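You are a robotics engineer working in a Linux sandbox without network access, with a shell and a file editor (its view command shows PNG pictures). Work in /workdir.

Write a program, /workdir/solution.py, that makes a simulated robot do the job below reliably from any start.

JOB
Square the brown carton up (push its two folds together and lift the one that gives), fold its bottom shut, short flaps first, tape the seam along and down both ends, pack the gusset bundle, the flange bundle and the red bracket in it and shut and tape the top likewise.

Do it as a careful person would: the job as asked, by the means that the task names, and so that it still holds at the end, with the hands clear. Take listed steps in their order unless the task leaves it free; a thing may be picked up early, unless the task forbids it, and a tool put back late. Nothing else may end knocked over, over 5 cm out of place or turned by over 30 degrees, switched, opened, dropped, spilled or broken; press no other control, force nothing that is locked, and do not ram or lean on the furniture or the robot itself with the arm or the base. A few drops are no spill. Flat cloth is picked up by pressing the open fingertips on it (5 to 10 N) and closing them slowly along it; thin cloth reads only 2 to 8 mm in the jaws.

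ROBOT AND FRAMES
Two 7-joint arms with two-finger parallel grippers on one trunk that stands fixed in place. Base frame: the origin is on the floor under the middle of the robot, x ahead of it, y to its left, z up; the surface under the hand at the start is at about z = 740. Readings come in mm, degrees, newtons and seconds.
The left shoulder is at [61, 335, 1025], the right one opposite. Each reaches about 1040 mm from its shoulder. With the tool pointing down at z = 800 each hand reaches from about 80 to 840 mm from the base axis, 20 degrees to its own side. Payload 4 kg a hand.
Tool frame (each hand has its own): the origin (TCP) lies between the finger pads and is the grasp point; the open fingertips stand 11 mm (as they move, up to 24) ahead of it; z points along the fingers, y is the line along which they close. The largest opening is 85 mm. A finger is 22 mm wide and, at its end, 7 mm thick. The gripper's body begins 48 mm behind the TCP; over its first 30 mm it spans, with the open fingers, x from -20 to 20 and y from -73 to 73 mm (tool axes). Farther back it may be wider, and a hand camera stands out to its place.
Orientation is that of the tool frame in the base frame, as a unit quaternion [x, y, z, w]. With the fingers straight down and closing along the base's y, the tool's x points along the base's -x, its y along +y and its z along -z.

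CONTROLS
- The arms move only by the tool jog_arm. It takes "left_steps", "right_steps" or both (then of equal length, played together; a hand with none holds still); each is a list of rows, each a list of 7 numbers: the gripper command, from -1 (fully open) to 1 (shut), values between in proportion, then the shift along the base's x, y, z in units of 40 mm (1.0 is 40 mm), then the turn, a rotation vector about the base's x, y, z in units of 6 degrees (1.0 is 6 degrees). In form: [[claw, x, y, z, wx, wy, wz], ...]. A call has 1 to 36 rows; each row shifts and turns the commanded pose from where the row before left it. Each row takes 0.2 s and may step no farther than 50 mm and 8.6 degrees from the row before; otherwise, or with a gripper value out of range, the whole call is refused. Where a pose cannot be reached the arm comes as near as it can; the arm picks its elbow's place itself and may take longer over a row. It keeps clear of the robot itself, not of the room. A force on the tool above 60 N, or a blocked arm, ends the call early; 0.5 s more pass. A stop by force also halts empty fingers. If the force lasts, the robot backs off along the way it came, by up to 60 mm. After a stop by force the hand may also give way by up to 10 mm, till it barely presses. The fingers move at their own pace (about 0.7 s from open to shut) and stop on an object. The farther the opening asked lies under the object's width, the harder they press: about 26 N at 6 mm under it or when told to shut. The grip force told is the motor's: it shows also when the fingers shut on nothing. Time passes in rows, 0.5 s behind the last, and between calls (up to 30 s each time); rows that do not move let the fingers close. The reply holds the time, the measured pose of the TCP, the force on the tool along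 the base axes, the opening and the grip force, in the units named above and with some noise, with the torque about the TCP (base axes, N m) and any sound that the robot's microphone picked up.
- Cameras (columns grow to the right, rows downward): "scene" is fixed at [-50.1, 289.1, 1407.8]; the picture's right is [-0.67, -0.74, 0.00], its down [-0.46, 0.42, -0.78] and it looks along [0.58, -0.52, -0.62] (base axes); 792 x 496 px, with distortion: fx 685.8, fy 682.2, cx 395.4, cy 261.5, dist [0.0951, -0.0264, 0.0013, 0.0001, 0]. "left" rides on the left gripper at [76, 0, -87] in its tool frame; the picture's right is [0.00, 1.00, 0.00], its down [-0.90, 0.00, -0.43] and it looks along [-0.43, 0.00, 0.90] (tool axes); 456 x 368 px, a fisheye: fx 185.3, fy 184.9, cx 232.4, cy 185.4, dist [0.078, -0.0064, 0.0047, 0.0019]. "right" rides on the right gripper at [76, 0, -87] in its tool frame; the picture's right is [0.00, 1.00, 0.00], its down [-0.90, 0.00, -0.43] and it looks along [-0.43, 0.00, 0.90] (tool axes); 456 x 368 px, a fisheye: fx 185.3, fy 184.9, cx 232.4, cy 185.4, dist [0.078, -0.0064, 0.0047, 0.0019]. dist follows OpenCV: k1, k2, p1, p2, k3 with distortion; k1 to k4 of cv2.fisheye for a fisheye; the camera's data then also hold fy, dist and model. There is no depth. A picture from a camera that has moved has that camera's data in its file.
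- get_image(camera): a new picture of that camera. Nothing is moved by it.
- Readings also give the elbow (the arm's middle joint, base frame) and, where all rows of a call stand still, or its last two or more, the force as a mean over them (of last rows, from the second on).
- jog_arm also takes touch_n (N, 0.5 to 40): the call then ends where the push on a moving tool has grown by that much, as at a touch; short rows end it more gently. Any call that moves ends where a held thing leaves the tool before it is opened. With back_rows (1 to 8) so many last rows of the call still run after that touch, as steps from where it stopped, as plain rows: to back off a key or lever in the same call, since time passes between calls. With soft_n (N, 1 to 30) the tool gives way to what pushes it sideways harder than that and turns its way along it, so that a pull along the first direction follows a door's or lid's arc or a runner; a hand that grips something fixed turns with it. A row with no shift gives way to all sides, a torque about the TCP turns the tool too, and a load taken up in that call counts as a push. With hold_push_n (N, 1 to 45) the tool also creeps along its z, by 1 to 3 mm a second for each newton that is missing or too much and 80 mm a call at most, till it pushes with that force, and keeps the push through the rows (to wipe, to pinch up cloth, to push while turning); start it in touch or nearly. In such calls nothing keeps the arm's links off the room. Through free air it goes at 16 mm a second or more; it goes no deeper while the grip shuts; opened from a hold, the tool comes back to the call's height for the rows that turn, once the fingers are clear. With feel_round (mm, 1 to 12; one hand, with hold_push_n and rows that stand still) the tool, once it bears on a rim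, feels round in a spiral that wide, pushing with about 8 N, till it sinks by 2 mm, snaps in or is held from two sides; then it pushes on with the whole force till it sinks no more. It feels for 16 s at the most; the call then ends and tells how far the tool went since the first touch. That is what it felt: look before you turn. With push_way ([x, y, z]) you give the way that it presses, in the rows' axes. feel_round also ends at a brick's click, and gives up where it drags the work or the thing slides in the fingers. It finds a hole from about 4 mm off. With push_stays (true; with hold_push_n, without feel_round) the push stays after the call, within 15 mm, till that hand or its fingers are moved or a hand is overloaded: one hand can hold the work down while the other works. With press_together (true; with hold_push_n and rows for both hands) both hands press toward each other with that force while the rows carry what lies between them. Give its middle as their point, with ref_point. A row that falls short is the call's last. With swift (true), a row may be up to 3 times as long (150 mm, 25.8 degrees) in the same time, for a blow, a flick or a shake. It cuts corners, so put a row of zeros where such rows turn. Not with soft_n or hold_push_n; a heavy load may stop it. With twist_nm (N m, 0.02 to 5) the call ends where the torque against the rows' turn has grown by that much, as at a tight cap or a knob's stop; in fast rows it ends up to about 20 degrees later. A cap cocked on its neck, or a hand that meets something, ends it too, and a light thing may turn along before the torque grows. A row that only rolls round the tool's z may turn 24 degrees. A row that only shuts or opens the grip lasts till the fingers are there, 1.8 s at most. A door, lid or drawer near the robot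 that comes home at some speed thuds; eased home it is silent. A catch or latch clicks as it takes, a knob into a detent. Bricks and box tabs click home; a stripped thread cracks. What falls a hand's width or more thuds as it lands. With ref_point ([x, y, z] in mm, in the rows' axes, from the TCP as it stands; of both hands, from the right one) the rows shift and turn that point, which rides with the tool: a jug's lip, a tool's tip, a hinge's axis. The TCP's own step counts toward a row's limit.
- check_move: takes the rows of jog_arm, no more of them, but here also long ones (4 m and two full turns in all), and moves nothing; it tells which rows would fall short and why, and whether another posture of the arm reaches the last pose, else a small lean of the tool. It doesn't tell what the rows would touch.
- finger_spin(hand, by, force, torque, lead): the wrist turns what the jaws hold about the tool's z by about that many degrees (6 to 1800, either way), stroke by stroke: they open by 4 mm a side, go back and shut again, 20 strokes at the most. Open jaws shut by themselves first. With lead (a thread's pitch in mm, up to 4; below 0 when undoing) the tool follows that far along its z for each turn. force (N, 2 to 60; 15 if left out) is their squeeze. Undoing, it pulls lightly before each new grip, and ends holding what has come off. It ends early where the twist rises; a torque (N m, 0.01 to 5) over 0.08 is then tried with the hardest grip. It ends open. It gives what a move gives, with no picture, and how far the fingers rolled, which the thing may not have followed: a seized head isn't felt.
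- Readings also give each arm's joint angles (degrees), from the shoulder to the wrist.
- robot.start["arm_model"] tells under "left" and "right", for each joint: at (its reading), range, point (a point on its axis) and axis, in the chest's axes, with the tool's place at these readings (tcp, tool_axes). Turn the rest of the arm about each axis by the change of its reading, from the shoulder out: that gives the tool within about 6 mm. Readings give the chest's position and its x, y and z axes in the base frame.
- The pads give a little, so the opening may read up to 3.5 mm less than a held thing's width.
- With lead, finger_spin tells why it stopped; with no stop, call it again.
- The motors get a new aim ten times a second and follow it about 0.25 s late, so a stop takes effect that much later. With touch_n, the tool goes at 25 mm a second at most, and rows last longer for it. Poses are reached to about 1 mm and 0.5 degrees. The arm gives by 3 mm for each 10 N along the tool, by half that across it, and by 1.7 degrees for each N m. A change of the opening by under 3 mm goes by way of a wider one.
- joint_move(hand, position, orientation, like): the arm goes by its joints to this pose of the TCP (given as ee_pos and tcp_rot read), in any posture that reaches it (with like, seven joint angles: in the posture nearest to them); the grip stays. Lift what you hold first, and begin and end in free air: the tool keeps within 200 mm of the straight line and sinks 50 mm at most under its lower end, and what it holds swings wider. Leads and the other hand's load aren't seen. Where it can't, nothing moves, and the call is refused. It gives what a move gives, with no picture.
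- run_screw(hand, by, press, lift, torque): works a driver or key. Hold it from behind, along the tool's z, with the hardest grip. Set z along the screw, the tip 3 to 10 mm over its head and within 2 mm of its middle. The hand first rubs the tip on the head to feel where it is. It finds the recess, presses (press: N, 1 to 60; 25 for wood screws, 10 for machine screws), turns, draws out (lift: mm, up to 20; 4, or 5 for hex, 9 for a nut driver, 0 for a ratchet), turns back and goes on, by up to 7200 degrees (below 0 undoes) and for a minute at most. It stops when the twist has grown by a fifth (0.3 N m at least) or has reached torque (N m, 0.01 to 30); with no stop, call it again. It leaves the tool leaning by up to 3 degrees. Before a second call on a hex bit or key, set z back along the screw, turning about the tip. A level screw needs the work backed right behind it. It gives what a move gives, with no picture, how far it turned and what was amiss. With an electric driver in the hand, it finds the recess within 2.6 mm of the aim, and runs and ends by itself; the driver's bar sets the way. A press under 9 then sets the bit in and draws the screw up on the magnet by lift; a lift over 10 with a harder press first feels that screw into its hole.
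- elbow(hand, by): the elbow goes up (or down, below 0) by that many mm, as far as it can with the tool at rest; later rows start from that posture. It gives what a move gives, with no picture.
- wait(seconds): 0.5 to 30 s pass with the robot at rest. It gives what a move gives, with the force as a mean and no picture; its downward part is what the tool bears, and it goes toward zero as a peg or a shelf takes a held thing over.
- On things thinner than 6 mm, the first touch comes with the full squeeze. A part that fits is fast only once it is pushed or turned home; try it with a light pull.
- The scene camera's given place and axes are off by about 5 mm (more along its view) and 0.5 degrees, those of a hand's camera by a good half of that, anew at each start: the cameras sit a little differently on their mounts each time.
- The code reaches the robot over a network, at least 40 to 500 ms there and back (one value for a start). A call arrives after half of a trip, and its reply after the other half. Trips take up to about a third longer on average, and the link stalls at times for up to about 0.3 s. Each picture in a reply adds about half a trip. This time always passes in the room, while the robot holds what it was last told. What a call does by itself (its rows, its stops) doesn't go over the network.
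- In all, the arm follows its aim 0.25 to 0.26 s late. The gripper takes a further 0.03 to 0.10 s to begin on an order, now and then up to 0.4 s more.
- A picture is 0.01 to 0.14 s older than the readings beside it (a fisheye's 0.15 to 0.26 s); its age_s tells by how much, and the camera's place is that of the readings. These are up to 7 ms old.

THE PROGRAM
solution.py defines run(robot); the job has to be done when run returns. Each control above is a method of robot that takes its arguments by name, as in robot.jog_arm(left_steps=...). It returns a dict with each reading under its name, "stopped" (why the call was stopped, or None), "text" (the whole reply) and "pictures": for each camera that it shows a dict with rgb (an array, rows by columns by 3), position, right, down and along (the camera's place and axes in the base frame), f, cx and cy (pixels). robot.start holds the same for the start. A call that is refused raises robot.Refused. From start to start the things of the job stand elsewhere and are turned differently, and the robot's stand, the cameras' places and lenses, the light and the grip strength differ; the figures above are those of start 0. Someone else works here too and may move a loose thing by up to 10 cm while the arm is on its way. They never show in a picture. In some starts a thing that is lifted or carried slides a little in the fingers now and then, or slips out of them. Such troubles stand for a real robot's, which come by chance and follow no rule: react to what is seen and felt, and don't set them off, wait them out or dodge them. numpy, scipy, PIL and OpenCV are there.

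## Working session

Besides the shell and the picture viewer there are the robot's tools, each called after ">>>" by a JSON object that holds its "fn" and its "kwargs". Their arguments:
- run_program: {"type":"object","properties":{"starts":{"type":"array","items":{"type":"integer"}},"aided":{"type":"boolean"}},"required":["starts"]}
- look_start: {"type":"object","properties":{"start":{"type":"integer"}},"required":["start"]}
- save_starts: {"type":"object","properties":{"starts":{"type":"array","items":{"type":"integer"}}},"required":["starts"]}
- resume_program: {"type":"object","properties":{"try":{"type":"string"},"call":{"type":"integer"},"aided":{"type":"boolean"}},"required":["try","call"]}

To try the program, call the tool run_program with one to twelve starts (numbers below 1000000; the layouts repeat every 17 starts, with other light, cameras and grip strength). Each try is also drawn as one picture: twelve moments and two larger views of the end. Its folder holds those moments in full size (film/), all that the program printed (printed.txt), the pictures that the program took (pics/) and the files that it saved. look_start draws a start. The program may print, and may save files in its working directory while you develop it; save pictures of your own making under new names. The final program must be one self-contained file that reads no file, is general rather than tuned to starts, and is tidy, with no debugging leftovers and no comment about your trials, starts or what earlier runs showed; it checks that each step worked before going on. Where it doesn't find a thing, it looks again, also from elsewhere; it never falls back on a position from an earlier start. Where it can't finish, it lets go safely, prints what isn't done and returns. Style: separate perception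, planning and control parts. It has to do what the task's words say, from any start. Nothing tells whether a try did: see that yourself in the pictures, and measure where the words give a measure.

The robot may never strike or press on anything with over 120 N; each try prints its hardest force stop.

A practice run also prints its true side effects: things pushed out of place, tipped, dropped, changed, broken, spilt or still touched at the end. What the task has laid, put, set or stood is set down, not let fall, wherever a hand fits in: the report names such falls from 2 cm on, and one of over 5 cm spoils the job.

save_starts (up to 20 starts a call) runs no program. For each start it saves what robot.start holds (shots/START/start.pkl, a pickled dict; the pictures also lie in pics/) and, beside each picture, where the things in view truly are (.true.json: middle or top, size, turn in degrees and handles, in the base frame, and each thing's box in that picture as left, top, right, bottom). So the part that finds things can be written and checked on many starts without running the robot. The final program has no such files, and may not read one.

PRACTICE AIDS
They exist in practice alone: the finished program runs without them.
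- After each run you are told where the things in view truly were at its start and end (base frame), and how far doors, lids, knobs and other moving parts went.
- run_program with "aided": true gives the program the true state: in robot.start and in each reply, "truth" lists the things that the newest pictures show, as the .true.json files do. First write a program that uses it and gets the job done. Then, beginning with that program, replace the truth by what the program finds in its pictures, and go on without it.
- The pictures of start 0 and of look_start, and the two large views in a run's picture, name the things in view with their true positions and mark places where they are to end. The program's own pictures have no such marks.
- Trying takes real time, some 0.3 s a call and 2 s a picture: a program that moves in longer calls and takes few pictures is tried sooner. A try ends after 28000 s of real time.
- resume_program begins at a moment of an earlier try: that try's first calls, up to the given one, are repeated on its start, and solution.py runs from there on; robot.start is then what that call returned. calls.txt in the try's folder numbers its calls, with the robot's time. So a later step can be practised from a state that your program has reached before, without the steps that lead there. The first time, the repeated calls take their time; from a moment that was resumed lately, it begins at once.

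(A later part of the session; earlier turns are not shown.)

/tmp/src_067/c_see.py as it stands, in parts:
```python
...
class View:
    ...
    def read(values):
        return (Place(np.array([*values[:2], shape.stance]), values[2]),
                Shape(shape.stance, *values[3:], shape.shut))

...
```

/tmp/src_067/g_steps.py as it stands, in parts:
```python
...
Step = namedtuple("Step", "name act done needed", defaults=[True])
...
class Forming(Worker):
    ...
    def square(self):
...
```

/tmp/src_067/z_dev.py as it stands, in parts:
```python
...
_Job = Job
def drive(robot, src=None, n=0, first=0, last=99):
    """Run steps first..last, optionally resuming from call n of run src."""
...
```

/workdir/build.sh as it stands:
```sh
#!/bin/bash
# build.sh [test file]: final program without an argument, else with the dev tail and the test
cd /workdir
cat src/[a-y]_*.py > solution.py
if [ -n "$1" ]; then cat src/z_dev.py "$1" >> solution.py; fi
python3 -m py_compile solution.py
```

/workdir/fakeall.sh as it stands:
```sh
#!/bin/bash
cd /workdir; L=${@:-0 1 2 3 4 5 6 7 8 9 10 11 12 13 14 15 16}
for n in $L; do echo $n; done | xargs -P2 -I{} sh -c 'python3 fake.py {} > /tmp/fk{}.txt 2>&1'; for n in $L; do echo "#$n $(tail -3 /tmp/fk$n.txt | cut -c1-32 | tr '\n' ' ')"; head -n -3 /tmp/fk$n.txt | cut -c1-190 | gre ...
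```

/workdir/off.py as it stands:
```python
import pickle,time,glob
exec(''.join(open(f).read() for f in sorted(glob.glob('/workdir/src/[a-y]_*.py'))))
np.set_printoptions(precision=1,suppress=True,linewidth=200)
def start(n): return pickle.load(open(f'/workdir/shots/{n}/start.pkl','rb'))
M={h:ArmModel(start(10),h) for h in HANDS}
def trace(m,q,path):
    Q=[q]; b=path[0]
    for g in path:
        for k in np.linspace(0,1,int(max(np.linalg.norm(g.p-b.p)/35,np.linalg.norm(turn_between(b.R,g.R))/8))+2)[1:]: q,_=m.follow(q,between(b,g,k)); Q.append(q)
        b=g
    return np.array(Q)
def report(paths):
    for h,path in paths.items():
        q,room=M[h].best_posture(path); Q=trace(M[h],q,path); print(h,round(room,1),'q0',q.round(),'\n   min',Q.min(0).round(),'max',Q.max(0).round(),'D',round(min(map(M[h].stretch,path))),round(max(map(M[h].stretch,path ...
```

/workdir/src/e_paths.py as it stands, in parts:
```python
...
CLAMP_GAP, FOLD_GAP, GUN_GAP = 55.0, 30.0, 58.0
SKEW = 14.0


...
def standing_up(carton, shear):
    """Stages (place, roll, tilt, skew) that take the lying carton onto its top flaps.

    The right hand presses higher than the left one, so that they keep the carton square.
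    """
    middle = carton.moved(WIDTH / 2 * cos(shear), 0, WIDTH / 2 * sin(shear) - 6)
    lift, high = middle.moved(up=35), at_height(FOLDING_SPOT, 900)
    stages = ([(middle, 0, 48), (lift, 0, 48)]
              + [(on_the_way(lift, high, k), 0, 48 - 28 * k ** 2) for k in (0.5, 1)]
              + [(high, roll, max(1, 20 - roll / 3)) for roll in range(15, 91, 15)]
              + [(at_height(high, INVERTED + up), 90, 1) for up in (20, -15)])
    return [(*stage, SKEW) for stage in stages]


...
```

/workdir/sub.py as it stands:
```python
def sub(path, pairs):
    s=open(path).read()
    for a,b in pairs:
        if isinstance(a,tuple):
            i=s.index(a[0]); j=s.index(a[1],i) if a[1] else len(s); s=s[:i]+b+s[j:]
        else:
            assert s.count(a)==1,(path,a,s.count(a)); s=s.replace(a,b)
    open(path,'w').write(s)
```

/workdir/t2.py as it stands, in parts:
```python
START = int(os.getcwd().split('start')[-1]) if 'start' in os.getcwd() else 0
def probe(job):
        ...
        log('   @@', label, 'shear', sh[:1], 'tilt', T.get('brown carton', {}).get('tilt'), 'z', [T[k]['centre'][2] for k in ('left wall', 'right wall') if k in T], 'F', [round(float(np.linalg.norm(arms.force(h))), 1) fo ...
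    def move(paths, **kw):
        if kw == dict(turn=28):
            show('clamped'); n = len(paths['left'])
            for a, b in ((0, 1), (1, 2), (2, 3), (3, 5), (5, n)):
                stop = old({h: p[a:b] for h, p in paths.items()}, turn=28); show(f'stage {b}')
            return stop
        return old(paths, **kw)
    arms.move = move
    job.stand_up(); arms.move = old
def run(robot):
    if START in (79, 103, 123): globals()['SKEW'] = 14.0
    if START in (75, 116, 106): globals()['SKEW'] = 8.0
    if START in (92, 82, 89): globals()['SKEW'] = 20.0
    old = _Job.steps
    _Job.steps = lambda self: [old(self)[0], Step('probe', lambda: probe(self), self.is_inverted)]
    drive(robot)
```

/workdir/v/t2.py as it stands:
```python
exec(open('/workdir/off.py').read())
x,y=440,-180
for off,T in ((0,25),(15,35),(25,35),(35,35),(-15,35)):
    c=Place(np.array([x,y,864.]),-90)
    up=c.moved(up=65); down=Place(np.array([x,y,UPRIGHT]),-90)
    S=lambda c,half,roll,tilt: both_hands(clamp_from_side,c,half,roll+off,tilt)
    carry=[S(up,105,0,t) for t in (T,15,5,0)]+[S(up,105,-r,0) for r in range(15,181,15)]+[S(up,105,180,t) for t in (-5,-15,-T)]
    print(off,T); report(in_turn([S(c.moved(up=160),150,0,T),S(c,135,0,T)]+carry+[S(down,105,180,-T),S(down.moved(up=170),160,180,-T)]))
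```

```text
TypeError: probe.<locals>.move() takes 1 positional argument but 4 were given

start 92: the program crashed; ended at 65 s after 19 calls; force stops 0; side effects: none; picture: runs/068_start92/film.png
truly, at the start (base frame, mm): brown carton middle [493.0, -79.0, 742.0], turned -66.0 degrees; gusset bundle middle [507.0, 215.0, 754.0], turned -106.0 degrees; brown carton inside top [455.0, -97.0, 818.0], turned -66.0 degrees; flange bundle middle [599.0, 189.0, 757.0], turned -106.0 degrees; red bracket middle [690.0, 164.0, 763.0], turned -106.0 degrees; brown carton back wall middle [556.0, -216.0, 751.0], turned to 178.0 degrees (shut 90.0, open 0.0); brown carton back bottom flap middle [477.0, -251.0, 751.0], turned to 0.0 degrees (shut 90.0, open 0.0); brown carton back top flap middle [634.0, -180.0, 751.0], turned to 0.0 degrees (shut 90.0, open 0.0); brown carton right wall middle [570.0, -248.0, 744.0], turned to 2.0 degrees (shut 90.0, open 0.0); brown carton left wall middle [479.0, -47.0, 748.0], turned to 2.0 degrees (shut 90.0, open 0.0); brown carton front bottom flap middle [415.0, -115.0, 742.0], turned to 0.0 degrees (shut 90.0, open 0.0); brown carton right bottom flap middle [495.0, -282.0, 744.0], turned to -0.0 degrees (shut 90.0, open 0.0); brown carton front top flap middle [572.0, -43.0, 742.0], turned to 0.0 degrees (shut 90.0, open 0.0); brown carton left bottom flap middle [404.0, -81.0, 748.0], turned to 0.0 degrees (shut 90.0, open 0.0); brown carton right top flap middle [645.0, -213.0, 744.0], turned to -0.0 degrees (shut 90.0, open 0.0); brown carton left top flap middle [554.0, -13.0, 748.0], turned to 0.0 degrees (shut 90.0, open 0.0)
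truly, at the end (base frame, mm): brown carton middle [559.0, -224.0, 742.0], turned -66.0 degrees; gusset bundle middle [507.0, 215.0, 754.0], turned -106.0 degrees; flange bundle middle [599.0, 189.0, 757.0], turned -106.0 degrees; red bracket middle [690.0, 164.0, 763.0], turned -106.0 degrees; brown carton back wall middle [570.0, -248.0, 893.0], turned to 100.3 degrees (shut 90.0, open 0.0); brown carton back bottom flap middle [491.0, -284.0, 893.0], turned to -0.0 degrees (shut 90.0, open 0.0); brown carton back top flap middle [648.0, -213.0, 893.0], turned to 0.0 degrees (shut 90.0, open 0.0); brown carton left wall middle [518.0, -134.0, 818.0], turned to 79.7 degrees (shut 90.0, open 0.0); brown carton left bottom flap middle [443.0, -168.0, 818.0], turned to -0.0 degrees (shut 90.0, open 0.0); brown carton left top flap middle [593.0, -101.0, 818.0], turned to 0.0 degrees (shut 90.0, open 0.0); brown carton right bottom flap middle [535.0, -372.0, 817.0], turned to -0.0 degrees (shut 90.0, open 0.0); brown carton right wall middle [610.0, -338.0, 817.0], turned to 79.7 degrees (shut 90.0, open 0.0); brown carton right top flap middle [685.0, -304.0, 817.0], turned to -0.0 degrees (shut 90.0, open 0.0); brown carton front bottom flap middle [480.0, -260.0, 742.0], turned to 0.2 degrees (shut 90.0, open 0.0); brown carton front top flap middle [637.0, -189.0, 742.0], turned to 0.1 degrees (shut 90.0, open 0.0); red tape gun middle [569.0, -507.0, 769.0], turned 22.0 degrees
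truly, parts that move: brown carton back wall turns from 90 (shut) to 0 (open) degrees: 178 at the start, 45 to 178 on the way, 100.3 at the end; brown carton back bottom flap turns from 90 (shut) to 0 (open) degrees: 0 at the start, 0 to 0 on the way, -0 at the end; brown carton back top flap turns from 90 (shut) to 0 (open) degrees: 0 at the start, 0 to 0 on the way, 0 at the end; brown carton right wall turns from 90 (shut) to 0 (open) degrees: 2 at the start, 2 to 135 on the way, 79.7 at the end; brown carton left wall turns from 90 (shut) to 0 (open) degrees: 2 at the start, 2 to 135 on the way, 79.7 at the end; brown carton front bottom flap turns from 90 (shut) to 0 (open) degrees: 0 at the start, 0 to 0.2 on the way, 0.2 at the end; brown carton right bottom flap turns from 90 (shut) to 0 (open) degrees: -0 at the start, -0 to -0 on the way, -0 at the end; brown carton front top flap turns from 90 (shut) to 0 (open) degrees: 0 at the start, 0 to 0.1 on the way, 0.1 at the end
Traceback (most recent call last):
  File "solution.py", line 2071, in run
    drive(robot)
    ~~~~~^^^^^^^
  File "solution.py", line 2045, in drive
    try: _run(spy)
         ~~~~^^^^^
  File "solution.py", line 1929, in run
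    if any(earlier.needed for earlier in undone) or not job.perform(step):
                                                        ~~~~~~~~~~~^^^^^^
  File "solution.py", line 1918, in perform
    self.attempt(step, step.act)
    ~~~~~~~~~~~~^^^^^^^^^^^^^^^^
  File "solution.py", line 1910, in attempt
    return part()
  File "solution.py", line 2039, in go
    log(f'=== step {i} {step.name} from call {spy.n}'); step.act()
                                                        ~~~~~~~~^^
  File "solution.py", line 2070, in <lambda>
    _Job.steps = lambda self: [old(self)[0], Step('probe', lambda: probe(self), self.is_inverted)]
                                                                   ~~~~~^^^^^^
  File "solution.py", line 2064, in probe
    job.stand_up(); arms.move = old
    ~~~~~~~~~~~~^^
  File "solution.py", line 1512, in stand_up
    self.carry(lambda: standing_up(self.carton, self.shape.shear))
    ~~~~~~~~~~^^^^^^^^^^^^^^^^^^^^^^^^^^^^^^^^^^^^^^^^^^^^^^^^^^^^
  File "solution.py", line 1502, in carry
    beside, tight, *way, down = self.reach_carton(plan, spot)
                                ~~~~~~~~~~~~~~~~~^^^^^^^^^^^^
  File "solution.py", line 1417, in reach_carton
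    self.arms.prepare(in_turn(plan()))
    ~~~~~~~~~~~~~~~~~^^^^^^^^^^^^^^^^^
  File "solution.py", line 1296, in prepare
    self.fly(highs, rest=0)
    ~~~~~~~~^^^^^^^^^^^^^^^
  File "solution.py", line 1251, in fly
    return self.move({hand: resampled(self.aim[hand], flight, count)
           ~~~~~~~~~^^^^^^^^^^^^^^^^^^^^^^^^^^^^^^^^^^^^^^^^^^^^^^^^
TypeError: probe.<locals>.move() takes 1 positional argument but 4 were given

start 82: the program crashed; ended at 82 s after 21 calls; force stops 0; side effects: none; picture: runs/068_start82/film.png
truly, at the start (base frame, mm): brown carton middle [488.0, -124.0, 742.0], turned -75.0 degrees; gusset bundle middle [370.0, 203.0, 754.0], turned -87.0 degrees; brown carton inside top [448.0, -134.0, 818.0], turned -75.0 degrees; flange bundle middle [465.0, 207.0, 757.0], turned -87.0 degrees; red bracket middle [560.0, 212.0, 763.0], turned -87.0 degrees; brown carton back wall middle [527.0, -268.0, 751.0], turned to 178.0 degrees (shut 90.0, open 0.0); green goods tray middle [465.0, 207.0, 745.0], turned -87.0 degrees; brown carton back bottom flap middle [444.0, -291.0, 751.0], turned to 0.0 degrees (shut 90.0, open 0.0); brown carton back top flap middle [611.0, -246.0, 751.0], turned to 0.0 degrees (shut 90.0, open 0.0); brown carton left wall middle [479.0, -90.0, 748.0], turned to 2.0 degrees (shut 90.0, open 0.0); brown carton front bottom flap middle [405.0, -146.0, 742.0], turned to 0.0 degrees (shut 90.0, open 0.0); brown carton front top flap middle [572.0, -101.0, 742.0], turned to 0.0 degrees (shut 90.0, open 0.0); brown carton left bottom flap middle [400.0, -111.0, 748.0], turned to 0.0 degrees (shut 90.0, open 0.0); brown carton left top flap middle [559.0, -68.0, 748.0], turned to 0.0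 degrees (shut 90.0, open 0.0); red tape gun middle [482.0, -471.0, 769.0], turned -6.0 degrees; carton leaflet middle [836.0, -70.0, 873.0], turned -83.0 degrees
truly, at the end (base frame, mm): brown carton middle [527.0, -269.0, 742.0], turned -75.0 degrees; gusset bundle middle [370.0, 203.0, 754.0], turned -87.0 degrees; flange bundle middle [465.0, 207.0, 757.0], turned -87.0 degrees; red bracket middle [560.0, 212.0, 763.0], turned -87.0 degrees; brown carton back bottom flap middle [450.0, -313.0, 894.0], turned to -0.0 degrees (shut 90.0, open 0.0); brown carton back wall middle [533.0, -291.0, 894.0], turned to 98.8 degrees (shut 90.0, open 0.0); brown carton back top flap middle [617.0, -269.0, 894.0], turned to -0.0 degrees (shut 90.0, open 0.0); brown carton left wall middle [502.0, -172.0, 818.0], turned to 81.2 degrees (shut 90.0, open 0.0); brown carton left top flap middle [581.0, -150.0, 818.0], turned to -0.0 degrees (shut 90.0, open 0.0); brown carton left bottom flap middle [422.0, -193.0, 818.0], turned to -0.0 degrees (shut 90.0, open 0.0); brown carton right bottom flap middle [479.0, -409.0, 817.0], turned to -0.0 degrees (shut 90.0, open 0.0); brown carton right wall middle [559.0, -388.0, 818.0], turned to 81.2 degrees (shut 90.0, open 0.0); brown carton right top flap middle [639.0, -367.0, 817.0], turned to -0.0 degrees (shut 90.0, open 0.0); brown carton front bottom flap middle [444.0, -291.0, 742.0], turned to 0.0 degrees (shut 90.0, open 0.0); brown carton front top flap middle [611.0, -247.0, 742.0], turned to 0.0 degrees (shut 90.0, open 0.0); red tape gun middle [481.0, -477.0, 769.0], turned -7.0 degrees
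truly, parts that move: brown carton back wall turns from 90 (shut) to 0 (open) degrees: 178 at the start, 45 to 178 on the way, 98.8 at the end; brown carton back bottom flap turns from 90 (shut) to 0 (open) degrees: 0 at the start, 0 to 0 on the way, -0 at the end; brown carton back top flap turns from 90 (shut) to 0 (open) degrees: 0 at the start, 0 to 0 on the way, -0 at the end; brown carton left wall turns from 90 (shut) to 0 (open) degrees: 2 at the start, 2 to 135 on the way, 81.2 at the end; brown carton front bottom flap turns from 90 (shut) to 0 (open) degrees: 0 at the start, 0 to 0 on the way, 0 at the end; brown carton front top flap turns from 90 (shut) to 0 (open) degrees: 0 at the start, 0 to 0 on the way, 0 at the end; brown carton left bottom flap turns from 90 (shut) to 0 (open) degrees: 0 at the start, 0 to 0 on the way, -0 at the end; brown carton left top flap turns from 90 (shut) to 0 (open) degrees: 0 at the start, 0 to 0 on the way, -0 at the end
Traceback (most recent call last):
  File "solution.py", line 2071, in run
    drive(robot)
    ~~~~~^^^^^^^
  File "solution.py", line 2045, in drive
    try: _run(spy)
         ~~~~^^^^^
  File "solution.py", line 1929, in run
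    if any(earlier.needed for earlier in undone) or not job.perform(step):
                                                        ~~~~~~~~~~~^^^^^^
  File "solution.py", line 1918, in perform
    self.attempt(step, step.act)
    ~~~~~~~~~~~~^^^^^^^^^^^^^^^^
  File "solution.py", line 1910, in attempt
    return part()
  File "solution.py", line 2039, in go
    log(f'=== step {i} {step.name} from call {spy.n}'); step.act()
                                                        ~~~~~~~~^^
  File "solution.py", line 2070, in <lambda>
    _Job.steps = lambda self: [old(self)[0], Step('probe', lambda: probe(self), self.is_inverted)]
                                                                   ~~~~~^^^^^^
  File "solution.py", line 2064, in probe
    job.stand_up(); arms.move = old
    ~~~~~~~~~~~~^^
  File "solution.py", line 1512, in stand_up
    self.carry(lambda: standing_up(self.carton, self.shape.shear))
    ~~~~~~~~~~^^^^^^^^^^^^^^^^^^^^^^^^^^^^^^^^^^^^^^^^^^^^^^^^^^^^
  File "solution.py", line 1502, in carry
    beside, tight, *way, down = self.reach_carton(plan, spot)
                                ~~~~~~~~~~~~~~~~~^^^^^^^^^^^^
  File "solution.py", line 1417, in reach_carton
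    self.arms.prepare(in_turn(plan()))
    ~~~~~~~~~~~~~~~~~^^^^^^^^^^^^^^^^^
  File "solution.py", line 1296, in prepare
    self.fly(highs, rest=0)
    ~~~~~~~~^^^^^^^^^^^^^^^
  File "solution.py", line 1251, in fly
    return self.move({hand: resampled(self.aim[hand], flight, count)
           ~~~~~~~~~^^^^^^^^^^^^^^^^^^^^^^^^^^^^^^^^^^^^^^^^^^^^^^^^
TypeError: probe.<locals>.move() takes 1 positional argument but 4 were given
```

```bash
cd /workdir && python3 - <<'E'
from sub import sub
sub('t2.py', [('def move(paths, **kw):', 'def move(paths, *a, **kw):'), ('return old(paths, **kw)', 'return old(paths, *a, **kw)')])
E
./build.sh t2.py && sed -n 1,60p fake.py | cut -c1-200
```

```text
"""Kinematic smoke test of the job's code paths: python3 fake.py START"""
import sys,os,pickle,json,glob
os.makedirs('/tmp/fake'+sys.argv[1],exist_ok=True); os.chdir('/tmp/fake'+sys.argv[1]); open('log.txt','w')
exec(open('/workdir/solution.py').read())
N=int(sys.argv[1]); S=pickle.load(open(f'/workdir/shots/{N}/start.pkl','rb'))
T={}
for f in glob.glob(f'/workdir/shots/{N}/pics/*.true.json'):
    for t in (lambda d:d if isinstance(d,list) else d['things'])(json.load(open(f))): T[t['name']]=t
if 'brown carton' not in T: c=T['brown carton back wall']['centre']; yw={3:-100,5:-80,6:-105,8:-85,9:-112}[N]; T['brown carton']=dict(centre=np.array(c)-150*heading(yw),yaw=yw)
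T.setdefault('red tape gun',dict(centre=[450+N*8,-480-N*15,769],yaw=-27+N*5))
class Fake:
    class Refused(Exception): pass
    def __init__(s):
        s.start=S; s.M={h:ArmModel(S,h) for h in HANDS}; s.q={h:np.array(S[h+'_joint angles']) for h in HANDS}; s.t=0; s.g={h:85 for h in HANDS}
        s.p={h:Pose(np.array(S[h+'_ee_pos']),Rotation.from_quat(S[h+'_tcp_rot']).as_matrix()) for h in HANDS}
    def reply(s,text=''):
        r=dict(t=s.t,stopped=None,text=text,heard='rip')
        for h in HANDS: r.update({h+'_ee_pos':s.p[h].p,h+'_tcp_rot':Rotation.from_matrix(s.p[h].R).as_quat(),h+'_force':[0,0,20.],h+'_opening':max(s.g[h],22),h+'_gripper_force':20*(s.g[h]<22),h+'_join
        return r
    def jog_arm(s,touch_n=None,push_way=None,hold_push_n=None,**kw):
        msg=set()
        for k,rows in kw.items():
            h=k[:-6]; m=s.M[h]; assert 1<=len(rows)<=36
            for r in rows:
                assert abs(r[0])<=1 and np.linalg.norm(r[1:4])*40<=50 and np.linalg.norm(r[4:])*6<=8.6,r
                s.p[h]=Pose(s.p[h].p+np.array(r[1:4])*40,Rotation.from_rotvec(np.array(r[4:])*6,True).as_matrix()@s.p[h].R); s.q[h],_=m.follow(s.q[h],s.p[h])
                s.g[h]=(1-r[0])*42.5; room=np.minimum(s.q[h]-m.low,m.high-s.q[h])
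                if room.min()<2: msg.add(f'{h} J{room.argmin()+1} limit')
                if m.stretch(s.p[h])>728: msg.add(f'{h} stretched')
        s.t+=.2*len(rows)+.5; return s.reply(' '.join(msg))
    def joint_move(s,hand,position,orientation,like):
        s.p[hand]=Pose(np.array(position),Rotation.from_quat(orientation).as_matrix()); s.q[hand]=np.array(like); s.t+=10; return s.reply('jm')
    def wait(s,seconds): s.t+=seconds; return s.reply()
    def get_image(s,camera): return dict(s.reply(),pictures={camera:dict(S['pictures'][camera])})
FIRST=[1]
def find_carton(views,guess,shapes,*a):
    if FIRST: FIRST.pop(); b=T['brown carton']; return Place(np.array([*b['centre'][:2],740.]),b['yaw']),FLAT
    return at_height(guess,shapes[0].stance),shapes[0]
def find_gun(view): g=T['red tape gun']; return Place(np.array(g['centre'],float),g['yaw']),FACE_UP
def find_gun_again(view,place): return find_gun(view)
def find_hold(view): return gun_hold(44,-55,1)
def find_good(good,*a): g=T[good.name]; return Place(np.array([*g['centre'][:2],745.]),g['yaw'])
AR=[0]
def area_packed(*a): AR[0]+=3000; return AR[0]
def tape_contrasts(*a): return np.ones(17)
def mount_error(*a): return np.zeros(3)
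class View:
    def __init__(s,p,h,e): s.hand=h
Job.clamp=lambda s,a,b:(s.arms.descend(a),s.arms.play(b,speed=30))
Roller.press=lambda s,*rolls:[s.glide(r) for r in rolls]
t0=time.time(); drive(Fake()); _print('cpu',round(time.time()-t0))
os.system("grep -E '!!|PRINT' log.txt | grep -v jm$ | sed -E 's/ F\\[[^]]*\\] g[0-9/]*//g' | cut -c1-200; tail -2 log.txt | cut -c1-60; grep -c joint_move log.txt")
```

```bash
cd /workdir && ./fakeall.sh 0; grep '@@' /tmp/fake0/log.txt | head -3
```

```text
#0 19 The carton is packed, shut and t cpu 11 
[138] put_gun_down<tape 384s | r [360 -454 878] q[-56 12 -41 140 48 15 -55] !! right J4 limit
[350] put_gun_down<tape 890s | r [360 -454 878] q[-56 12 -41 140 48 15 -55] !! right J4 limit
[365] 923s | l [509 -107 1075] F[0. 0. 20.] g85/0 q[25 44 -4
```

```bash
cd /workdir && python3 - <<'E'
s=open('t2.py').read()
i=s.index('def run(robot):')
s=s[:i]+'''def run(robot):
    globals()['SKEW'] = {75: 8.0, 92: 20.0}.get(START, 14.0)
    _Job.steps = lambda self: [Step('probe', lambda: probe(self), self.is_inverted)]
    drive(robot, f'068_start{START}', {103: 33, 116: 17, 82: 20}.get(START, 18))
'''
open('t2.py','w').write(s)
E
./build.sh t2.py; grep -H "=== step 1" runs/068*/log.txt
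```

```text
runs/068_start103/log.txt:=== step 1 probe from call 33
runs/068_start109/log.txt:=== step 1 probe from call 18
runs/068_start116/log.txt:=== step 1 probe from call 17
runs/068_start123/log.txt:=== step 1 probe from call 19
runs/068_start133/log.txt:=== step 1 probe from call 18
runs/068_start75/log.txt:=== step 1 probe from call 18
runs/068_start82/log.txt:=== step 1 probe from call 20
runs/068_start92/log.txt:=== step 1 probe from call 18
```

>>> {"fn": "resume_program", "kwargs": {"try": "068_start133", "call": 18, "aided": true}}

```text
start 133: the program ran to its end; ended at 113 s after 26 calls; force stops 0; side effects: none; picture: runs/069_start133/film.png
truly, at the start (base frame, mm): brown carton middle [488.0, -124.0, 742.0], turned -75.0 degrees; gusset bundle middle [370.0, 203.0, 754.0], turned -87.0 degrees; brown carton inside top [448.0, -135.0, 818.0], turned -75.0 degrees; flange bundle middle [465.0, 207.0, 757.0], turned -87.0 degrees; red bracket middle [560.0, 211.0, 763.0], turned -87.0 degrees; green goods tray middle [465.0, 207.0, 745.0], turned -87.0 degrees; brown carton back wall middle [527.0, -269.0, 751.0], turned to 178.0 degrees (shut 90.0, open 0.0); brown carton back bottom flap middle [444.0, -291.0, 751.0], turned to 0.0 degrees (shut 90.0, open 0.0); brown carton back top flap middle [610.0, -246.0, 751.0], turned to 0.0 degrees (shut 90.0, open 0.0); brown carton left wall middle [479.0, -90.0, 748.0], turned to 2.0 degrees (shut 90.0, open 0.0); brown carton front bottom flap middle [405.0, -146.0, 742.0], turned to 0.0 degrees (shut 90.0, open 0.0); brown carton left bottom flap middle [400.0, -111.0, 748.0], turned to 0.0 degrees (shut 90.0, open 0.0); brown carton front top flap middle [572.0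, -101.0, 742.0], turned to 0.0 degrees (shut 90.0, open 0.0); brown carton left top flap middle [559.0, -69.0, 748.0], turned to 0.0 degrees (shut 90.0, open 0.0); red tape gun middle [482.0, -471.0, 769.0], turned -6.0 degrees; carton leaflet middle [836.0, -70.0, 873.0], turned -83.0 degrees
truly, at the end (base frame, mm): brown carton middle [358.0, -185.0, 864.0], turned -98.0 degrees; gusset bundle middle [370.0, 203.0, 754.0], turned -87.0 degrees; brown carton inside top [434.0, -195.0, 906.0], turned -98.0 degrees; flange bundle middle [465.0, 207.0, 757.0], turned -87.0 degrees; red bracket middle [560.0, 211.0, 763.0], turned -87.0 degrees; brown carton front bottom flap middle [358.0, -185.0, 950.0], turned to 0.0 degrees (shut 90.0, open 0.0); brown carton right bottom flap middle [420.0, -301.0, 946.0], turned to 0.1 degrees (shut 90.0, open 0.0); brown carton back bottom flap middle [512.0, -196.0, 950.0], turned to -0.0 degrees (shut 90.0, open 0.0); brown carton left bottom flap middle [449.0, -80.0, 946.0], turned to -0.0 degrees (shut 90.0, open 0.0); brown carton right wall middle [420.0, -302.0, 864.0], turned to 93.4 degrees (shut 90.0, open 0.0); brown carton back wall middle [512.0, -196.0, 864.0], turned to 86.6 degrees (shut 90.0, open 0.0); brown carton left wall middle [449.0, -80.0, 864.0], turned to 93.4 degrees (shut 90.0, open 0.0); brown carton front top flap middle [358.0, -185.0, 778.0], turned to 0.2 degrees (shut 90.0, open 0.0); brown carton right top flap middle [420.0, -302.0, 782.0], turned to -0.0 degrees (shut 90.0, open 0.0); brown carton back top flap middle [511.0, -196.0, 778.0], turned to 0.0 degrees (shut 90.0, open 0.0); brown carton left top flap middle [449.0, -80.0, 782.0], turned to -0.0 degrees (shut 90.0, open 0.0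)
truly, parts that move: brown carton back wall turns from 90 (shut) to 0 (open) degrees: 178 at the start, 45 to 178 on the way, 86.6 at the end; brown carton back bottom flap turns from 90 (shut) to 0 (open) degrees: 0 at the start, 0 to 0 on the way, -0 at the end; brown carton back top flap turns from 90 (shut) to 0 (open) degrees: 0 at the start, 0 to 0 on the way, 0 at the end; brown carton left wall turns from 90 (shut) to 0 (open) degrees: 2 at the start, 2 to 135 on the way, 93.4 at the end; brown carton front bottom flap turns from 90 (shut) to 0 (open) degrees: 0 at the start, 0 to 0 on the way, 0 at the end; brown carton left bottom flap turns from 90 (shut) to 0 (open) degrees: 0 at the start, 0 to 0 on the way, -0 at the end; brown carton front top flap turns from 90 (shut) to 0 (open) degrees: 0 at the start, 0 to 0.2 on the way, 0.2 at the end; brown carton left top flap turns from 90 (shut) to 0 (open) degrees: 0 at the start, 0 to 0 on the way, -0 at the end
The carton is packed, shut and taped.
```

```bash
cd /workdir && grep -hE "@@|PRINT| carton \[" runs/069*/log.txt | cut -c1-200
```

```text
   @23 carton [[0.96]] [ 527 -268  740] -75.4 [79  0  0  0]  ERR [-3 -1  0] -0.4 [81  0  0]
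   @@ clamped shear [100.6] tilt 0 z [817.0, 818.0] F [10.5, 10.0]
   @@ stage 1 shear [101.7] tilt 1 z [853.0, 852.0] F [10.4, 10.6]
   @@ stage 2 shear [115.6] tilt 5 z [883.0, 865.0] F [3.1, 2.6]
   @@ stage 3 shear [110.5] tilt 7 z [911.0, 886.0] F [1.8, 2.0]
   @@ stage 5 shear [109.9] tilt 33 z [909.0, 889.0] F [6.1, 5.8]
   @@ stage 10 shear [116.6] tilt 87 z [877.0, 878.0] F [5.3, 4.6]
   @38 carton [[0.86]] [ 436 -195  864] -97.2 [92  0  1  0]  ERR [4 2 0] 0.8 [93  0  0]
PRINT The carton is packed, shut and taped.
```

```bash
cd /workdir && python3 - <<'E'
from sub import sub
sub('src/e_paths.py', [
('SKEW = 14.0\n', ''),
('''    The right hand presses higher than the left one, so that they keep the carton square.
''', '''    The right hand presses just so much higher than the left one that they push the carton
    square, for leaning walls would slide out from between them.
'''),
('return [(*stage, SKEW) for stage in stages]', 'return [(*stage, 0.62 * (90 - shear)) for stage in stages]'),
])
s=open('t2.py').read()
s=s.replace("    globals()['SKEW'] = {75: 8.0, 92: 20.0}.get(START, 14.0)\n",'').replace('{103: 33,','{123: 19, 103: 33,')
open('t2.py','w').write(s)
E
./build.sh t2.py
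```

```text
(no output)
```

>>> {"fn": "resume_program", "kwargs": {"try": "068_start133", "call": 18, "aided": true}}

```text
start 133: the program ran to its end; ended at 113 s after 26 calls; force stops 0; side effects: none; picture: runs/070_start133/film.png
truly, at the start (base frame, mm): brown carton middle [488.0, -124.0, 742.0], turned -75.0 degrees; gusset bundle middle [370.0, 203.0, 754.0], turned -87.0 degrees; brown carton inside top [448.0, -135.0, 818.0], turned -75.0 degrees; flange bundle middle [465.0, 207.0, 757.0], turned -87.0 degrees; red bracket middle [560.0, 211.0, 763.0], turned -87.0 degrees; green goods tray middle [465.0, 207.0, 745.0], turned -87.0 degrees; brown carton back wall middle [527.0, -269.0, 751.0], turned to 178.0 degrees (shut 90.0, open 0.0); brown carton back bottom flap middle [444.0, -291.0, 751.0], turned to 0.0 degrees (shut 90.0, open 0.0); brown carton back top flap middle [610.0, -246.0, 751.0], turned to 0.0 degrees (shut 90.0, open 0.0); brown carton left wall middle [479.0, -90.0, 748.0], turned to 2.0 degrees (shut 90.0, open 0.0); brown carton front bottom flap middle [405.0, -146.0, 742.0], turned to 0.0 degrees (shut 90.0, open 0.0); brown carton left bottom flap middle [400.0, -111.0, 748.0], turned to 0.0 degrees (shut 90.0, open 0.0); brown carton front top flap middle [572.0, -101.0, 742.0], turned to 0.0 degrees (shut 90.0, open 0.0); brown carton left top flap middle [559.0, -69.0, 748.0], turned to 0.0 degrees (shut 90.0, open 0.0); red tape gun middle [482.0, -471.0, 769.0], turned -6.0 degrees; carton leaflet middle [836.0, -70.0, 873.0], turned -83.0 degrees
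truly, at the end (base frame, mm): brown carton middle [374.0, -194.0, 864.0], turned -92.0 degrees; gusset bundle middle [370.0, 203.0, 754.0], turned -87.0 degrees; brown carton inside top [451.0, -197.0, 906.0], turned -92.0 degrees; flange bundle middle [465.0, 207.0, 757.0], turned -87.0 degrees; red bracket middle [560.0, 211.0, 763.0], turned -87.0 degrees; brown carton front bottom flap middle [374.0, -194.0, 950.0], turned to 0.0 degrees (shut 90.0, open 0.0); brown carton right bottom flap middle [446.0, -306.0, 946.0], turned to -0.0 degrees (shut 90.0, open 0.0); brown carton back bottom flap middle [528.0, -195.0, 950.0], turned to 0.0 degrees (shut 90.0, open 0.0); brown carton left bottom flap middle [455.0, -83.0, 946.0], turned to -0.0 degrees (shut 90.0, open 0.0); brown carton right wall middle [447.0, -306.0, 864.0], turned to 91.6 degrees (shut 90.0, open 0.0); brown carton back wall middle [528.0, -195.0, 864.0], turned to 88.4 degrees (shut 90.0, open 0.0); brown carton left wall middle [455.0, -83.0, 864.0], turned to 91.6 degrees (shut 90.0, open 0.0); brown carton front top flap middle [374.0, -194.0, 778.0], turned to 0.2 degrees (shut 90.0, open 0.0); brown carton right top flap middle [447.0, -306.0, 782.0], turned to -0.0 degrees (shut 90.0, open 0.0); brown carton back top flap middle [527.0, -195.0, 778.0], turned to 0.4 degrees (shut 90.0, open 0.0); brown carton left top flap middle [455.0, -83.0, 782.0], turned to -0.0 degrees (shut 90.0, open 0.0)
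truly, parts that move: brown carton back wall turns from 90 (shut) to 0 (open) degrees: 178 at the start, 69.7 to 178 on the way, 88.4 at the end; brown carton back bottom flap turns from 90 (shut) to 0 (open) degrees: 0 at the start, 0 to 0 on the way, 0 at the end; brown carton back top flap turns from 90 (shut) to 0 (open) degrees: 0 at the start, 0 to 0.4 on the way, 0.4 at the end; brown carton left wall turns from 90 (shut) to 0 (open) degrees: 2 at the start, 2 to 110.3 on the way, 91.6 at the end; brown carton front bottom flap turns from 90 (shut) to 0 (open) degrees: 0 at the start, 0 to 0 on the way, 0 at the end; brown carton left bottom flap turns from 90 (shut) to 0 (open) degrees: 0 at the start, 0 to 0 on the way, -0 at the end; brown carton front top flap turns from 90 (shut) to 0 (open) degrees: 0 at the start, 0 to 0.2 on the way, 0.2 at the end; brown carton left top flap turns from 90 (shut) to 0 (open) degrees: 0 at the start, 0 to 0 on the way, -0 at the end
The carton is packed, shut and taped.
```

>>> {"fn": "resume_program", "kwargs": {"try": "068_start109", "call": 18, "aided": true}}

```text
start 109: the program ran to its end; ended at 111 s after 26 calls; force stops 0; side effects: none; picture: runs/071_start109/film.png
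truly, at the start (base frame, mm): brown carton middle [493.0, -79.0, 742.0], turned -66.0 degrees; gusset bundle middle [507.0, 215.0, 754.0], turned -106.0 degrees; brown carton inside top [455.0, -97.0, 818.0], turned -66.0 degrees; flange bundle middle [599.0, 189.0, 757.0], turned -106.0 degrees; red bracket middle [690.0, 164.0, 763.0], turned -106.0 degrees; green goods tray middle [599.0, 189.0, 745.0], turned -106.0 degrees; brown carton back wall middle [556.0, -216.0, 751.0], turned to 178.0 degrees (shut 90.0, open 0.0); brown carton back bottom flap middle [477.0, -251.0, 751.0], turned to 0.0 degrees (shut 90.0, open 0.0); brown carton right wall middle [570.0, -248.0, 744.0], turned to 2.0 degrees (shut 90.0, open 0.0); brown carton right bottom flap middle [495.0, -282.0, 744.0], turned to -0.0 degrees (shut 90.0, open 0.0); brown carton back top flap middle [634.0, -180.0, 751.0], turned to 0.0 degrees (shut 90.0, open 0.0); brown carton front bottom flap middle [415.0, -115.0, 742.0], turned to 0.0 degrees (shut 90.0, open 0.0); brown carton left wall middle [479.0, -47.0, 748.0], turned to 2.0 degrees (shut 90.0, open 0.0); brown carton right top flap middle [645.0, -213.0, 744.0], turned to -0.0 degrees (shut 90.0, open 0.0); brown carton left bottom flap middle [404.0, -81.0, 748.0], turned to 0.0 degrees (shut 90.0, open 0.0); brown carton front top flap middle [572.0, -43.0, 742.0], turned to 0.0 degrees (shut 90.0, open 0.0)
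truly, at the end (base frame, mm): brown carton middle [373.0, -195.0, 864.0], turned -91.0 degrees; gusset bundle middle [507.0, 215.0, 754.0], turned -106.0 degrees; brown carton inside top [450.0, -196.0, 906.0], turned -91.0 degrees; flange bundle middle [599.0, 189.0, 757.0], turned -106.0 degrees; red bracket middle [690.0, 164.0, 763.0], turned -106.0 degrees; brown carton front bottom flap middle [373.0, -195.0, 950.0], turned to 0.6 degrees (shut 90.0, open 0.0); brown carton right bottom flap middle [448.0, -308.0, 946.0], turned to -0.0 degrees (shut 90.0, open 0.0); brown carton back bottom flap middle [527.0, -196.0, 950.0], turned to 0.0 degrees (shut 90.0, open 0.0); brown carton left bottom flap middle [451.0, -84.0, 946.0], turned to -0.0 degrees (shut 90.0, open 0.0); brown carton right wall middle [448.0, -308.0, 864.0], turned to 90.3 degrees (shut 90.0, open 0.0); brown carton back wall middle [527.0, -196.0, 864.0], turned to 89.7 degrees (shut 90.0, open 0.0); brown carton left wall middle [451.0, -84.0, 864.0], turned to 90.3 degrees (shut 90.0, open 0.0); brown carton front top flap middle [374.0, -195.0, 778.0], turned to 1.1 degrees (shut 90.0, open 0.0); brown carton right top flap middle [448.0, -308.0, 782.0], turned to -0.0 degrees (shut 90.0, open 0.0); brown carton back top flap middle [527.0, -196.0, 778.0], turned to 0.0 degrees (shut 90.0, open 0.0); brown carton left top flap middle [451.0, -84.0, 782.0], turned to -0.0 degrees (shut 90.0, open 0.0)
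truly, parts that move: brown carton back wall turns from 90 (shut) to 0 (open) degrees: 178 at the start, 45 to 178 on the way, 89.7 at the end; brown carton back bottom flap turns from 90 (shut) to 0 (open) degrees: 0 at the start, 0 to 0 on the way, 0 at the end; brown carton right wall turns from 90 (shut) to 0 (open) degrees: 2 at the start, 2 to 135 on the way, 90.3 at the end; brown carton right bottom flap turns from 90 (shut) to 0 (open) degrees: -0 at the start, -0 to -0 on the way, -0 at the end; brown carton back top flap turns from 90 (shut) to 0 (open) degrees: 0 at the start, 0 to 0 on the way, 0 at the end; brown carton front bottom flap turns from 90 (shut) to 0 (open) degrees: 0 at the start, 0 to 0.6 on the way, 0.6 at the end; brown carton left wall turns from 90 (shut) to 0 (open) degrees: 2 at the start, 2 to 135 on the way, 90.3 at the end; brown carton right top flap turns from 90 (shut) to 0 (open) degrees: -0 at the start, -0 to -0 on the way, -0 at the end
The carton is packed, shut and taped.
```

>>> {"fn": "resume_program", "kwargs": {"try": "068_start123", "call": 19, "aided": true}}

```text
start 123: the program ran to its end; ended at 182 s after 53 calls; force stops 0; side effects: none; picture: runs/072_start123/film.png
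truly, at the start (base frame, mm): brown carton middle [424.0, -170.0, 742.0], turned -66.0 degrees; gusset bundle middle [382.0, 123.0, 754.0], turned -60.0 degrees; brown carton inside top [386.0, -187.0, 818.0], turned -66.0 degrees; flange bundle middle [464.0, 171.0, 757.0], turned -60.0 degrees; red bracket middle [547.0, 218.0, 763.0], turned -60.0 degrees; brown carton back wall middle [485.0, -307.0, 751.0], turned to 178.0 degrees (shut 90.0, open 0.0); brown carton back top flap middle [564.0, -272.0, 751.0], turned to 0.0 degrees (shut 90.0, open 0.0); brown carton front top flap middle [503.0, -135.0, 742.0], turned to 0.0 degrees (shut 90.0, open 0.0); brown carton back bottom flap middle [406.0, -342.0, 751.0], turned to 0.0 degrees (shut 90.0, open 0.0); brown carton left wall middle [410.0, -138.0, 748.0], turned to 2.0 degrees (shut 90.0, open 0.0); brown carton left top flap middle [486.0, -105.0, 748.0], turned to 0.0 degrees (shut 90.0, open 0.0); green goods tray middle [464.0, 171.0, 745.0], turned -60.0 degrees; brown carton front bottom flap middle [345.0, -205.0, 742.0], turned to 0.0 degrees (shut 90.0, open 0.0); brown carton left bottom flap middle [335.0, -171.0, 748.0], turned to 0.0 degrees (shut 90.0, open 0.0); carton leaflet middle [800.0, -234.0, 873.0], turned -96.0 degrees; red tape gun middle [476.0, -529.0, 769.0], turned -8.0 degrees
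truly, at the end (base frame, mm): brown carton middle [373.0, -195.0, 864.0], turned -92.0 degrees; gusset bundle middle [382.0, 123.0, 754.0], turned -60.0 degrees; brown carton inside top [450.0, -197.0, 906.0], turned -92.0 degrees; flange bundle middle [464.0, 171.0, 757.0], turned -60.0 degrees; red bracket middle [547.0, 218.0, 763.0], turned -60.0 degrees; brown carton front bottom flap middle [373.0, -195.0, 950.0], turned to 0.2 degrees (shut 90.0, open 0.0); brown carton right bottom flap middle [447.0, -307.0, 946.0], turned to 0.0 degrees (shut 90.0, open 0.0); brown carton back bottom flap middle [527.0, -196.0, 950.0], turned to 0.0 degrees (shut 90.0, open 0.0); brown carton left bottom flap middle [453.0, -84.0, 946.0], turned to -0.0 degrees (shut 90.0, open 0.0); brown carton right wall middle [447.0, -307.0, 864.0], turned to 91.1 degrees (shut 90.0, open 0.0); brown carton back wall middle [527.0, -196.0, 864.0], turned to 88.9 degrees (shut 90.0, open 0.0); brown carton left wall middle [453.0, -84.0, 864.0], turned to 91.1 degrees (shut 90.0, open 0.0); brown carton front top flap middle [374.0, -195.0, 778.0], turned to 1.3 degrees (shut 90.0, open 0.0); brown carton right top flap middle [447.0, -308.0, 782.0], turned to -0.2 degrees (shut 90.0, open 0.0); brown carton back top flap middle [526.0, -196.0, 778.0], turned to 0.1 degrees (shut 90.0, open 0.0); brown carton left top flap middle [453.0, -84.0, 782.0], turned to -0.0 degrees (shut 90.0, open 0.0)
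truly, parts that move: brown carton back wall turns from 90 (shut) to 0 (open) degrees: 178 at the start, 45 to 178 on the way, 88.9 at the end; brown carton back top flap turns from 90 (shut) to 0 (open) degrees: 0 at the start, 0 to 0.1 on the way, 0.1 at the end; brown carton front top flap turns from 90 (shut) to 0 (open) degrees: 0 at the start, 0 to 3.5 on the way, 1.3 at the end; brown carton back bottom flap turns from 90 (shut) to 0 (open) degrees: 0 at the start, 0 to 0 on the way, 0 at the end; brown carton left wall turns from 90 (shut) to 0 (open) degrees: 2 at the start, 2 to 135 on the way, 91.1 at the end; brown carton left top flap turns from 90 (shut) to 0 (open) degrees: 0 at the start, 0 to 0 on the way, -0 at the end; brown carton front bottom flap turns from 90 (shut) to 0 (open) degrees: 0 at the start, 0 to 0.2 on the way, 0.2 at the end; brown carton left bottom flap turns from 90 (shut) to 0 (open) degrees: 0 at the start, 0 to 0 on the way, -0 at the end
Not yet done: probe.
The carton is packed, shut and taped.
```

>>> {"fn": "resume_program", "kwargs": {"try": "068_start103", "call": 33, "aided": true}}

```text
start 103: the program ran to its end; ended at 158 s after 26 calls; force stops 0; side effects: none; picture: runs/073_start103/film.png
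truly, at the start (base frame, mm): gusset bundle middle [311.0, 7.0, 754.0], turned -89.0 degrees; brown carton inside top [324.0, -200.0, 818.0], turned -97.0 degrees; flange bundle middle [406.0, 8.0, 757.0], turned -89.0 degrees; red bracket middle [501.0, 9.0, 763.0], turned -89.0 degrees; red tape gun middle [452.0, -542.0, 769.0], turned -12.0 degrees; brown carton right top flap middle [426.0, -398.0, 744.0], turned to -0.0 degrees (shut 90.0, open 0.0); brown carton back top flap middle [434.0, -363.0, 751.0], turned to 0.0 degrees (shut 90.0, open 0.0); green goods tray middle [406.0, 8.0, 745.0], turned -89.0 degrees; brown carton right wall middle [344.0, -389.0, 744.0], turned to 2.0 degrees (shut 90.0, open 0.0); brown carton back wall middle [348.0, -354.0, 751.0], turned to 178.0 degrees (shut 90.0, open 0.0); brown carton right bottom flap middle [262.0, -379.0, 744.0], turned to -0.0 degrees (shut 90.0, open 0.0); brown carton back bottom flap middle [263.0, -344.0, 751.0], turned to 0.0 degrees (shut 90.0, open 0.0); brown carton front top flap middle [451.0, -214.0, 742.0], turned to 0.0 degrees (shut 90.0, open 0.0); brown carton left wall middle [369.0, -170.0, 748.0], turned to 2.0 degrees (shut 90.0, open 0.0); brown carton left bottom flap middle [288.0, -160.0, 748.0], turned to 0.0 degrees (shut 90.0, open 0.0); brown carton left top flap middle [451.0, -179.0, 748.0], turned to 0.0 degrees (shut 90.0, open 0.0)
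truly, at the end (base frame, mm): brown carton middle [375.0, -194.0, 864.0], turned -90.0 degrees; gusset bundle middle [311.0, 7.0, 754.0], turned -89.0 degrees; brown carton inside top [452.0, -194.0, 906.0], turned -90.0 degrees; flange bundle middle [406.0, 8.0, 757.0], turned -89.0 degrees; brown carton front bottom flap middle [375.0, -194.0, 950.0], turned to 0.0 degrees (shut 90.0, open 0.0); brown carton right bottom flap middle [452.0, -307.0, 946.0], turned to 0.0 degrees (shut 90.0, open 0.0); brown carton back bottom flap middle [529.0, -197.0, 950.0], turned to 0.0 degrees (shut 90.0, open 0.0); brown carton left bottom flap middle [453.0, -84.0, 946.0], turned to 0.0 degrees (shut 90.0, open 0.0); brown carton right wall middle [452.0, -307.0, 864.0], turned to 88.7 degrees (shut 90.0, open 0.0); brown carton back wall middle [529.0, -197.0, 864.0], turned to 91.3 degrees (shut 90.0, open 0.0); brown carton left wall middle [453.0, -84.0, 864.0], turned to 88.7 degrees (shut 90.0, open 0.0); brown carton front top flap middle [376.0, -194.0, 778.0], turned to 1.5 degrees (shut 90.0, open 0.0); brown carton right top flap middle [452.0, -307.0, 782.0], turned to 1.4 degrees (shut 90.0, open 0.0); brown carton left top flap middle [453.0, -84.0, 782.0], turned to 0.0 degrees (shut 90.0, open 0.0); brown carton back top flap middle [529.0, -197.0, 778.0], turned to -0.0 degrees (shut 90.0, open 0.0); green goods tray middle [406.0, 8.0, 745.0], turned -89.0 degrees
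truly, parts that move: brown carton right top flap turns from 90 (shut) to 0 (open) degrees: -0 at the start, -0 to 1.8 on the way, 1.4 at the end; brown carton back top flap turns from 90 (shut) to 0 (open) degrees: 0 at the start, 0 to 0 on the way, -0 at the end; brown carton right wall turns from 90 (shut) to 0 (open) degrees: 2 at the start, 2 to 135 on the way, 88.7 at the end; brown carton back wall turns from 90 (shut) to 0 (open) degrees: 178 at the start, 45 to 178 on the way, 91.3 at the end; brown carton right bottom flap turns from 90 (shut) to 0 (open) degrees: -0 at the start, -0 to -0 on the way, 0 at the end; brown carton back bottom flap turns from 90 (shut) to 0 (open) degrees: 0 at the start, 0 to 0 on the way, 0 at the end; brown carton front top flap turns from 90 (shut) to 0 (open) degrees: 0 at the start, 0 to 1.5 on the way, 1.5 at the end; brown carton left wall turns from 90 (shut) to 0 (open) degrees: 2 at the start, 2 to 135 on the way, 88.7 at the end
The carton is packed, shut and taped.
```

```bash
cd /workdir && for d in runs/07[0-9]_*; do echo $d; grep -hE "@@|PRINT| carton \[" $d/log.txt | cut -c1-200; done
```

```text
runs/070_start133
   @23 carton [[0.95]] [ 527 -268  740] -75.5 [79  0  0  0]  ERR [-3 -1  0] -0.5 [81  0  0]
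   @@ clamped shear [82.5] tilt 0 z [818.0, 819.0] F [12.5, 11.9]
   @@ stage 1 shear [100.3] tilt 0 z [854.0, 853.0] F [10.7, 10.6]
   @@ stage 2 shear [109.5] tilt 1 z [883.0, 881.0] F [8.2, 9.4]
   @@ stage 3 shear [110.3] tilt 1 z [910.0, 907.0] F [9.4, 10.0]
   @@ stage 5 shear [101.4] tilt 30 z [908.0, 904.0] F [10.4, 10.1]
   @@ stage 10 shear [92.1] tilt 90 z [881.0, 881.0] F [12.9, 12.2]
   @38 carton [[0.89]] [ 454 -194  864] -91.9 [89  2  1  0]  ERR [-1  3  0] 0.1 [92  0  0]
PRINT The carton is packed, shut and taped.
runs/071_start109
   @23 carton [[0.96]] [ 557 -218  740] -65.2 [79  0  0  0] 
   @@ clamped shear [79.4] tilt 0 z [818.0, 818.0] F [13.9, 12.8]
   @@ stage 1 shear [97.7] tilt 0 z [850.0, 852.0] F [10.7, 10.4]
   @@ stage 2 shear [105.6] tilt None z [880.0, 881.0] F [9.6, 10.0]
   @@ stage 3 shear [110.0] tilt 2 z [911.0, 907.0] F [10.3, 11.2]
   @@ stage 5 shear [100.7] tilt 29 z [908.0, 905.0] F [11.6, 12.3]
   @@ stage 10 shear [91.3] tilt 88 z [883.0, 882.0] F [13.3, 13.8]
   @38 carton [[0.85]] [ 447 -194  864] -93.1 [92  0  1  0]  ERR [-2 -2  0] -2.1 [90  0  0]
PRINT The carton is packed, shut and taped.
runs/072_start123
   @23 carton [[0.95]] [ 487 -309  740] -66.1 [79  0  0  0]  ERR [-3  1  0] 0.9 [80  0  0]
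   @@ clamped shear [79.2] tilt 1 z [818.0, 820.0] F [17.7, 17.1]
   @@ stage 1 shear [110.3] tilt None z [850.0, 853.0] F [15.6, 13.8]
   @@ stage 2 shear [118.3] tilt 1 z [881.0, 881.0] F [10.8, 11.3]
   @@ stage 3 shear [114.4] tilt 14 z [885.0, 836.0] F [2.4, 1.5]
   @@ stage 5 shear [114.3] tilt 24 z [901.0, 850.0] F [2.6, 2.5]
   @@ stage 10 shear [116.5] tilt 26 z [914.0, 818.0] F [5.7, 3.8]
   @39 carton [[0.92, 0.56]] [ 430 -192  740] -95.1 [81  0  0  0]  ERR [-2  1  0] -0.1 [80  0  0]
PRINT Not yet done: probe.
   @45 carton [[0.96]] [ 430 -192  740] -94.8 [79  0  0  0]  ERR [-2  1  0] 0.2 [80  0  0]
   @@ clamped shear [80.9] tilt 0 z [818.0, 817.0] F [14.9, 14.0]
   @@ stage 1 shear [111.1] tilt 0 z [853.0, 852.0] F [11.1, 11.8]
   @@ stage 2 shear [111.7] tilt 1 z [881.0, 879.0] F [9.6, 10.5]
   @@ stage 3 shear [111.0] tilt 1 z [910.0, 906.0] F [9.8, 10.2]
   @@ stage 5 shear [101.0] tilt 29 z [908.0, 905.0] F [11.9, 12.0]
   @@ stage 10 shear [92.4] tilt 89 z [882.0, 883.0] F [13.3, 12.7]
   @60 carton [[0.82]] [ 448 -195  864] -93.5 [93  2  1  0]  ERR [ 0 -2  0] -1.5 [91  0  0]
PRINT The carton is packed, shut and taped.
runs/073_start103
   @38 carton [[0.93]] [ 349 -366  740] -96.4 [81  0  0  0] 
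   @@ clamped shear [82.4] tilt 0 z [818.0, 820.0] F [12.8, 11.3]
   @@ stage 1 shear [87.4] tilt 1 z [851.0, 854.0] F [12.7, 10.4]
   @@ stage 2 shear [95.3] tilt 1 z [880.0, 881.0] F [11.7, 12.1]
   @@ stage 3 shear [99.1] tilt 0 z [908.0, 910.0] F [10.8, 10.1]
   @@ stage 5 shear [98.8] tilt 30 z [908.0, 908.0] F [11.5, 12.0]
   @@ stage 10 shear [90.0] tilt 89 z [885.0, 883.0] F [12.7, 12.5]
   @53 carton [[0.86]] [ 459 -193  864] -89.3 [88  2 -1  0]  ERR [-3  6  0] 0.7 [89  0  0]
PRINT The carton is packed, shut and taped.
```

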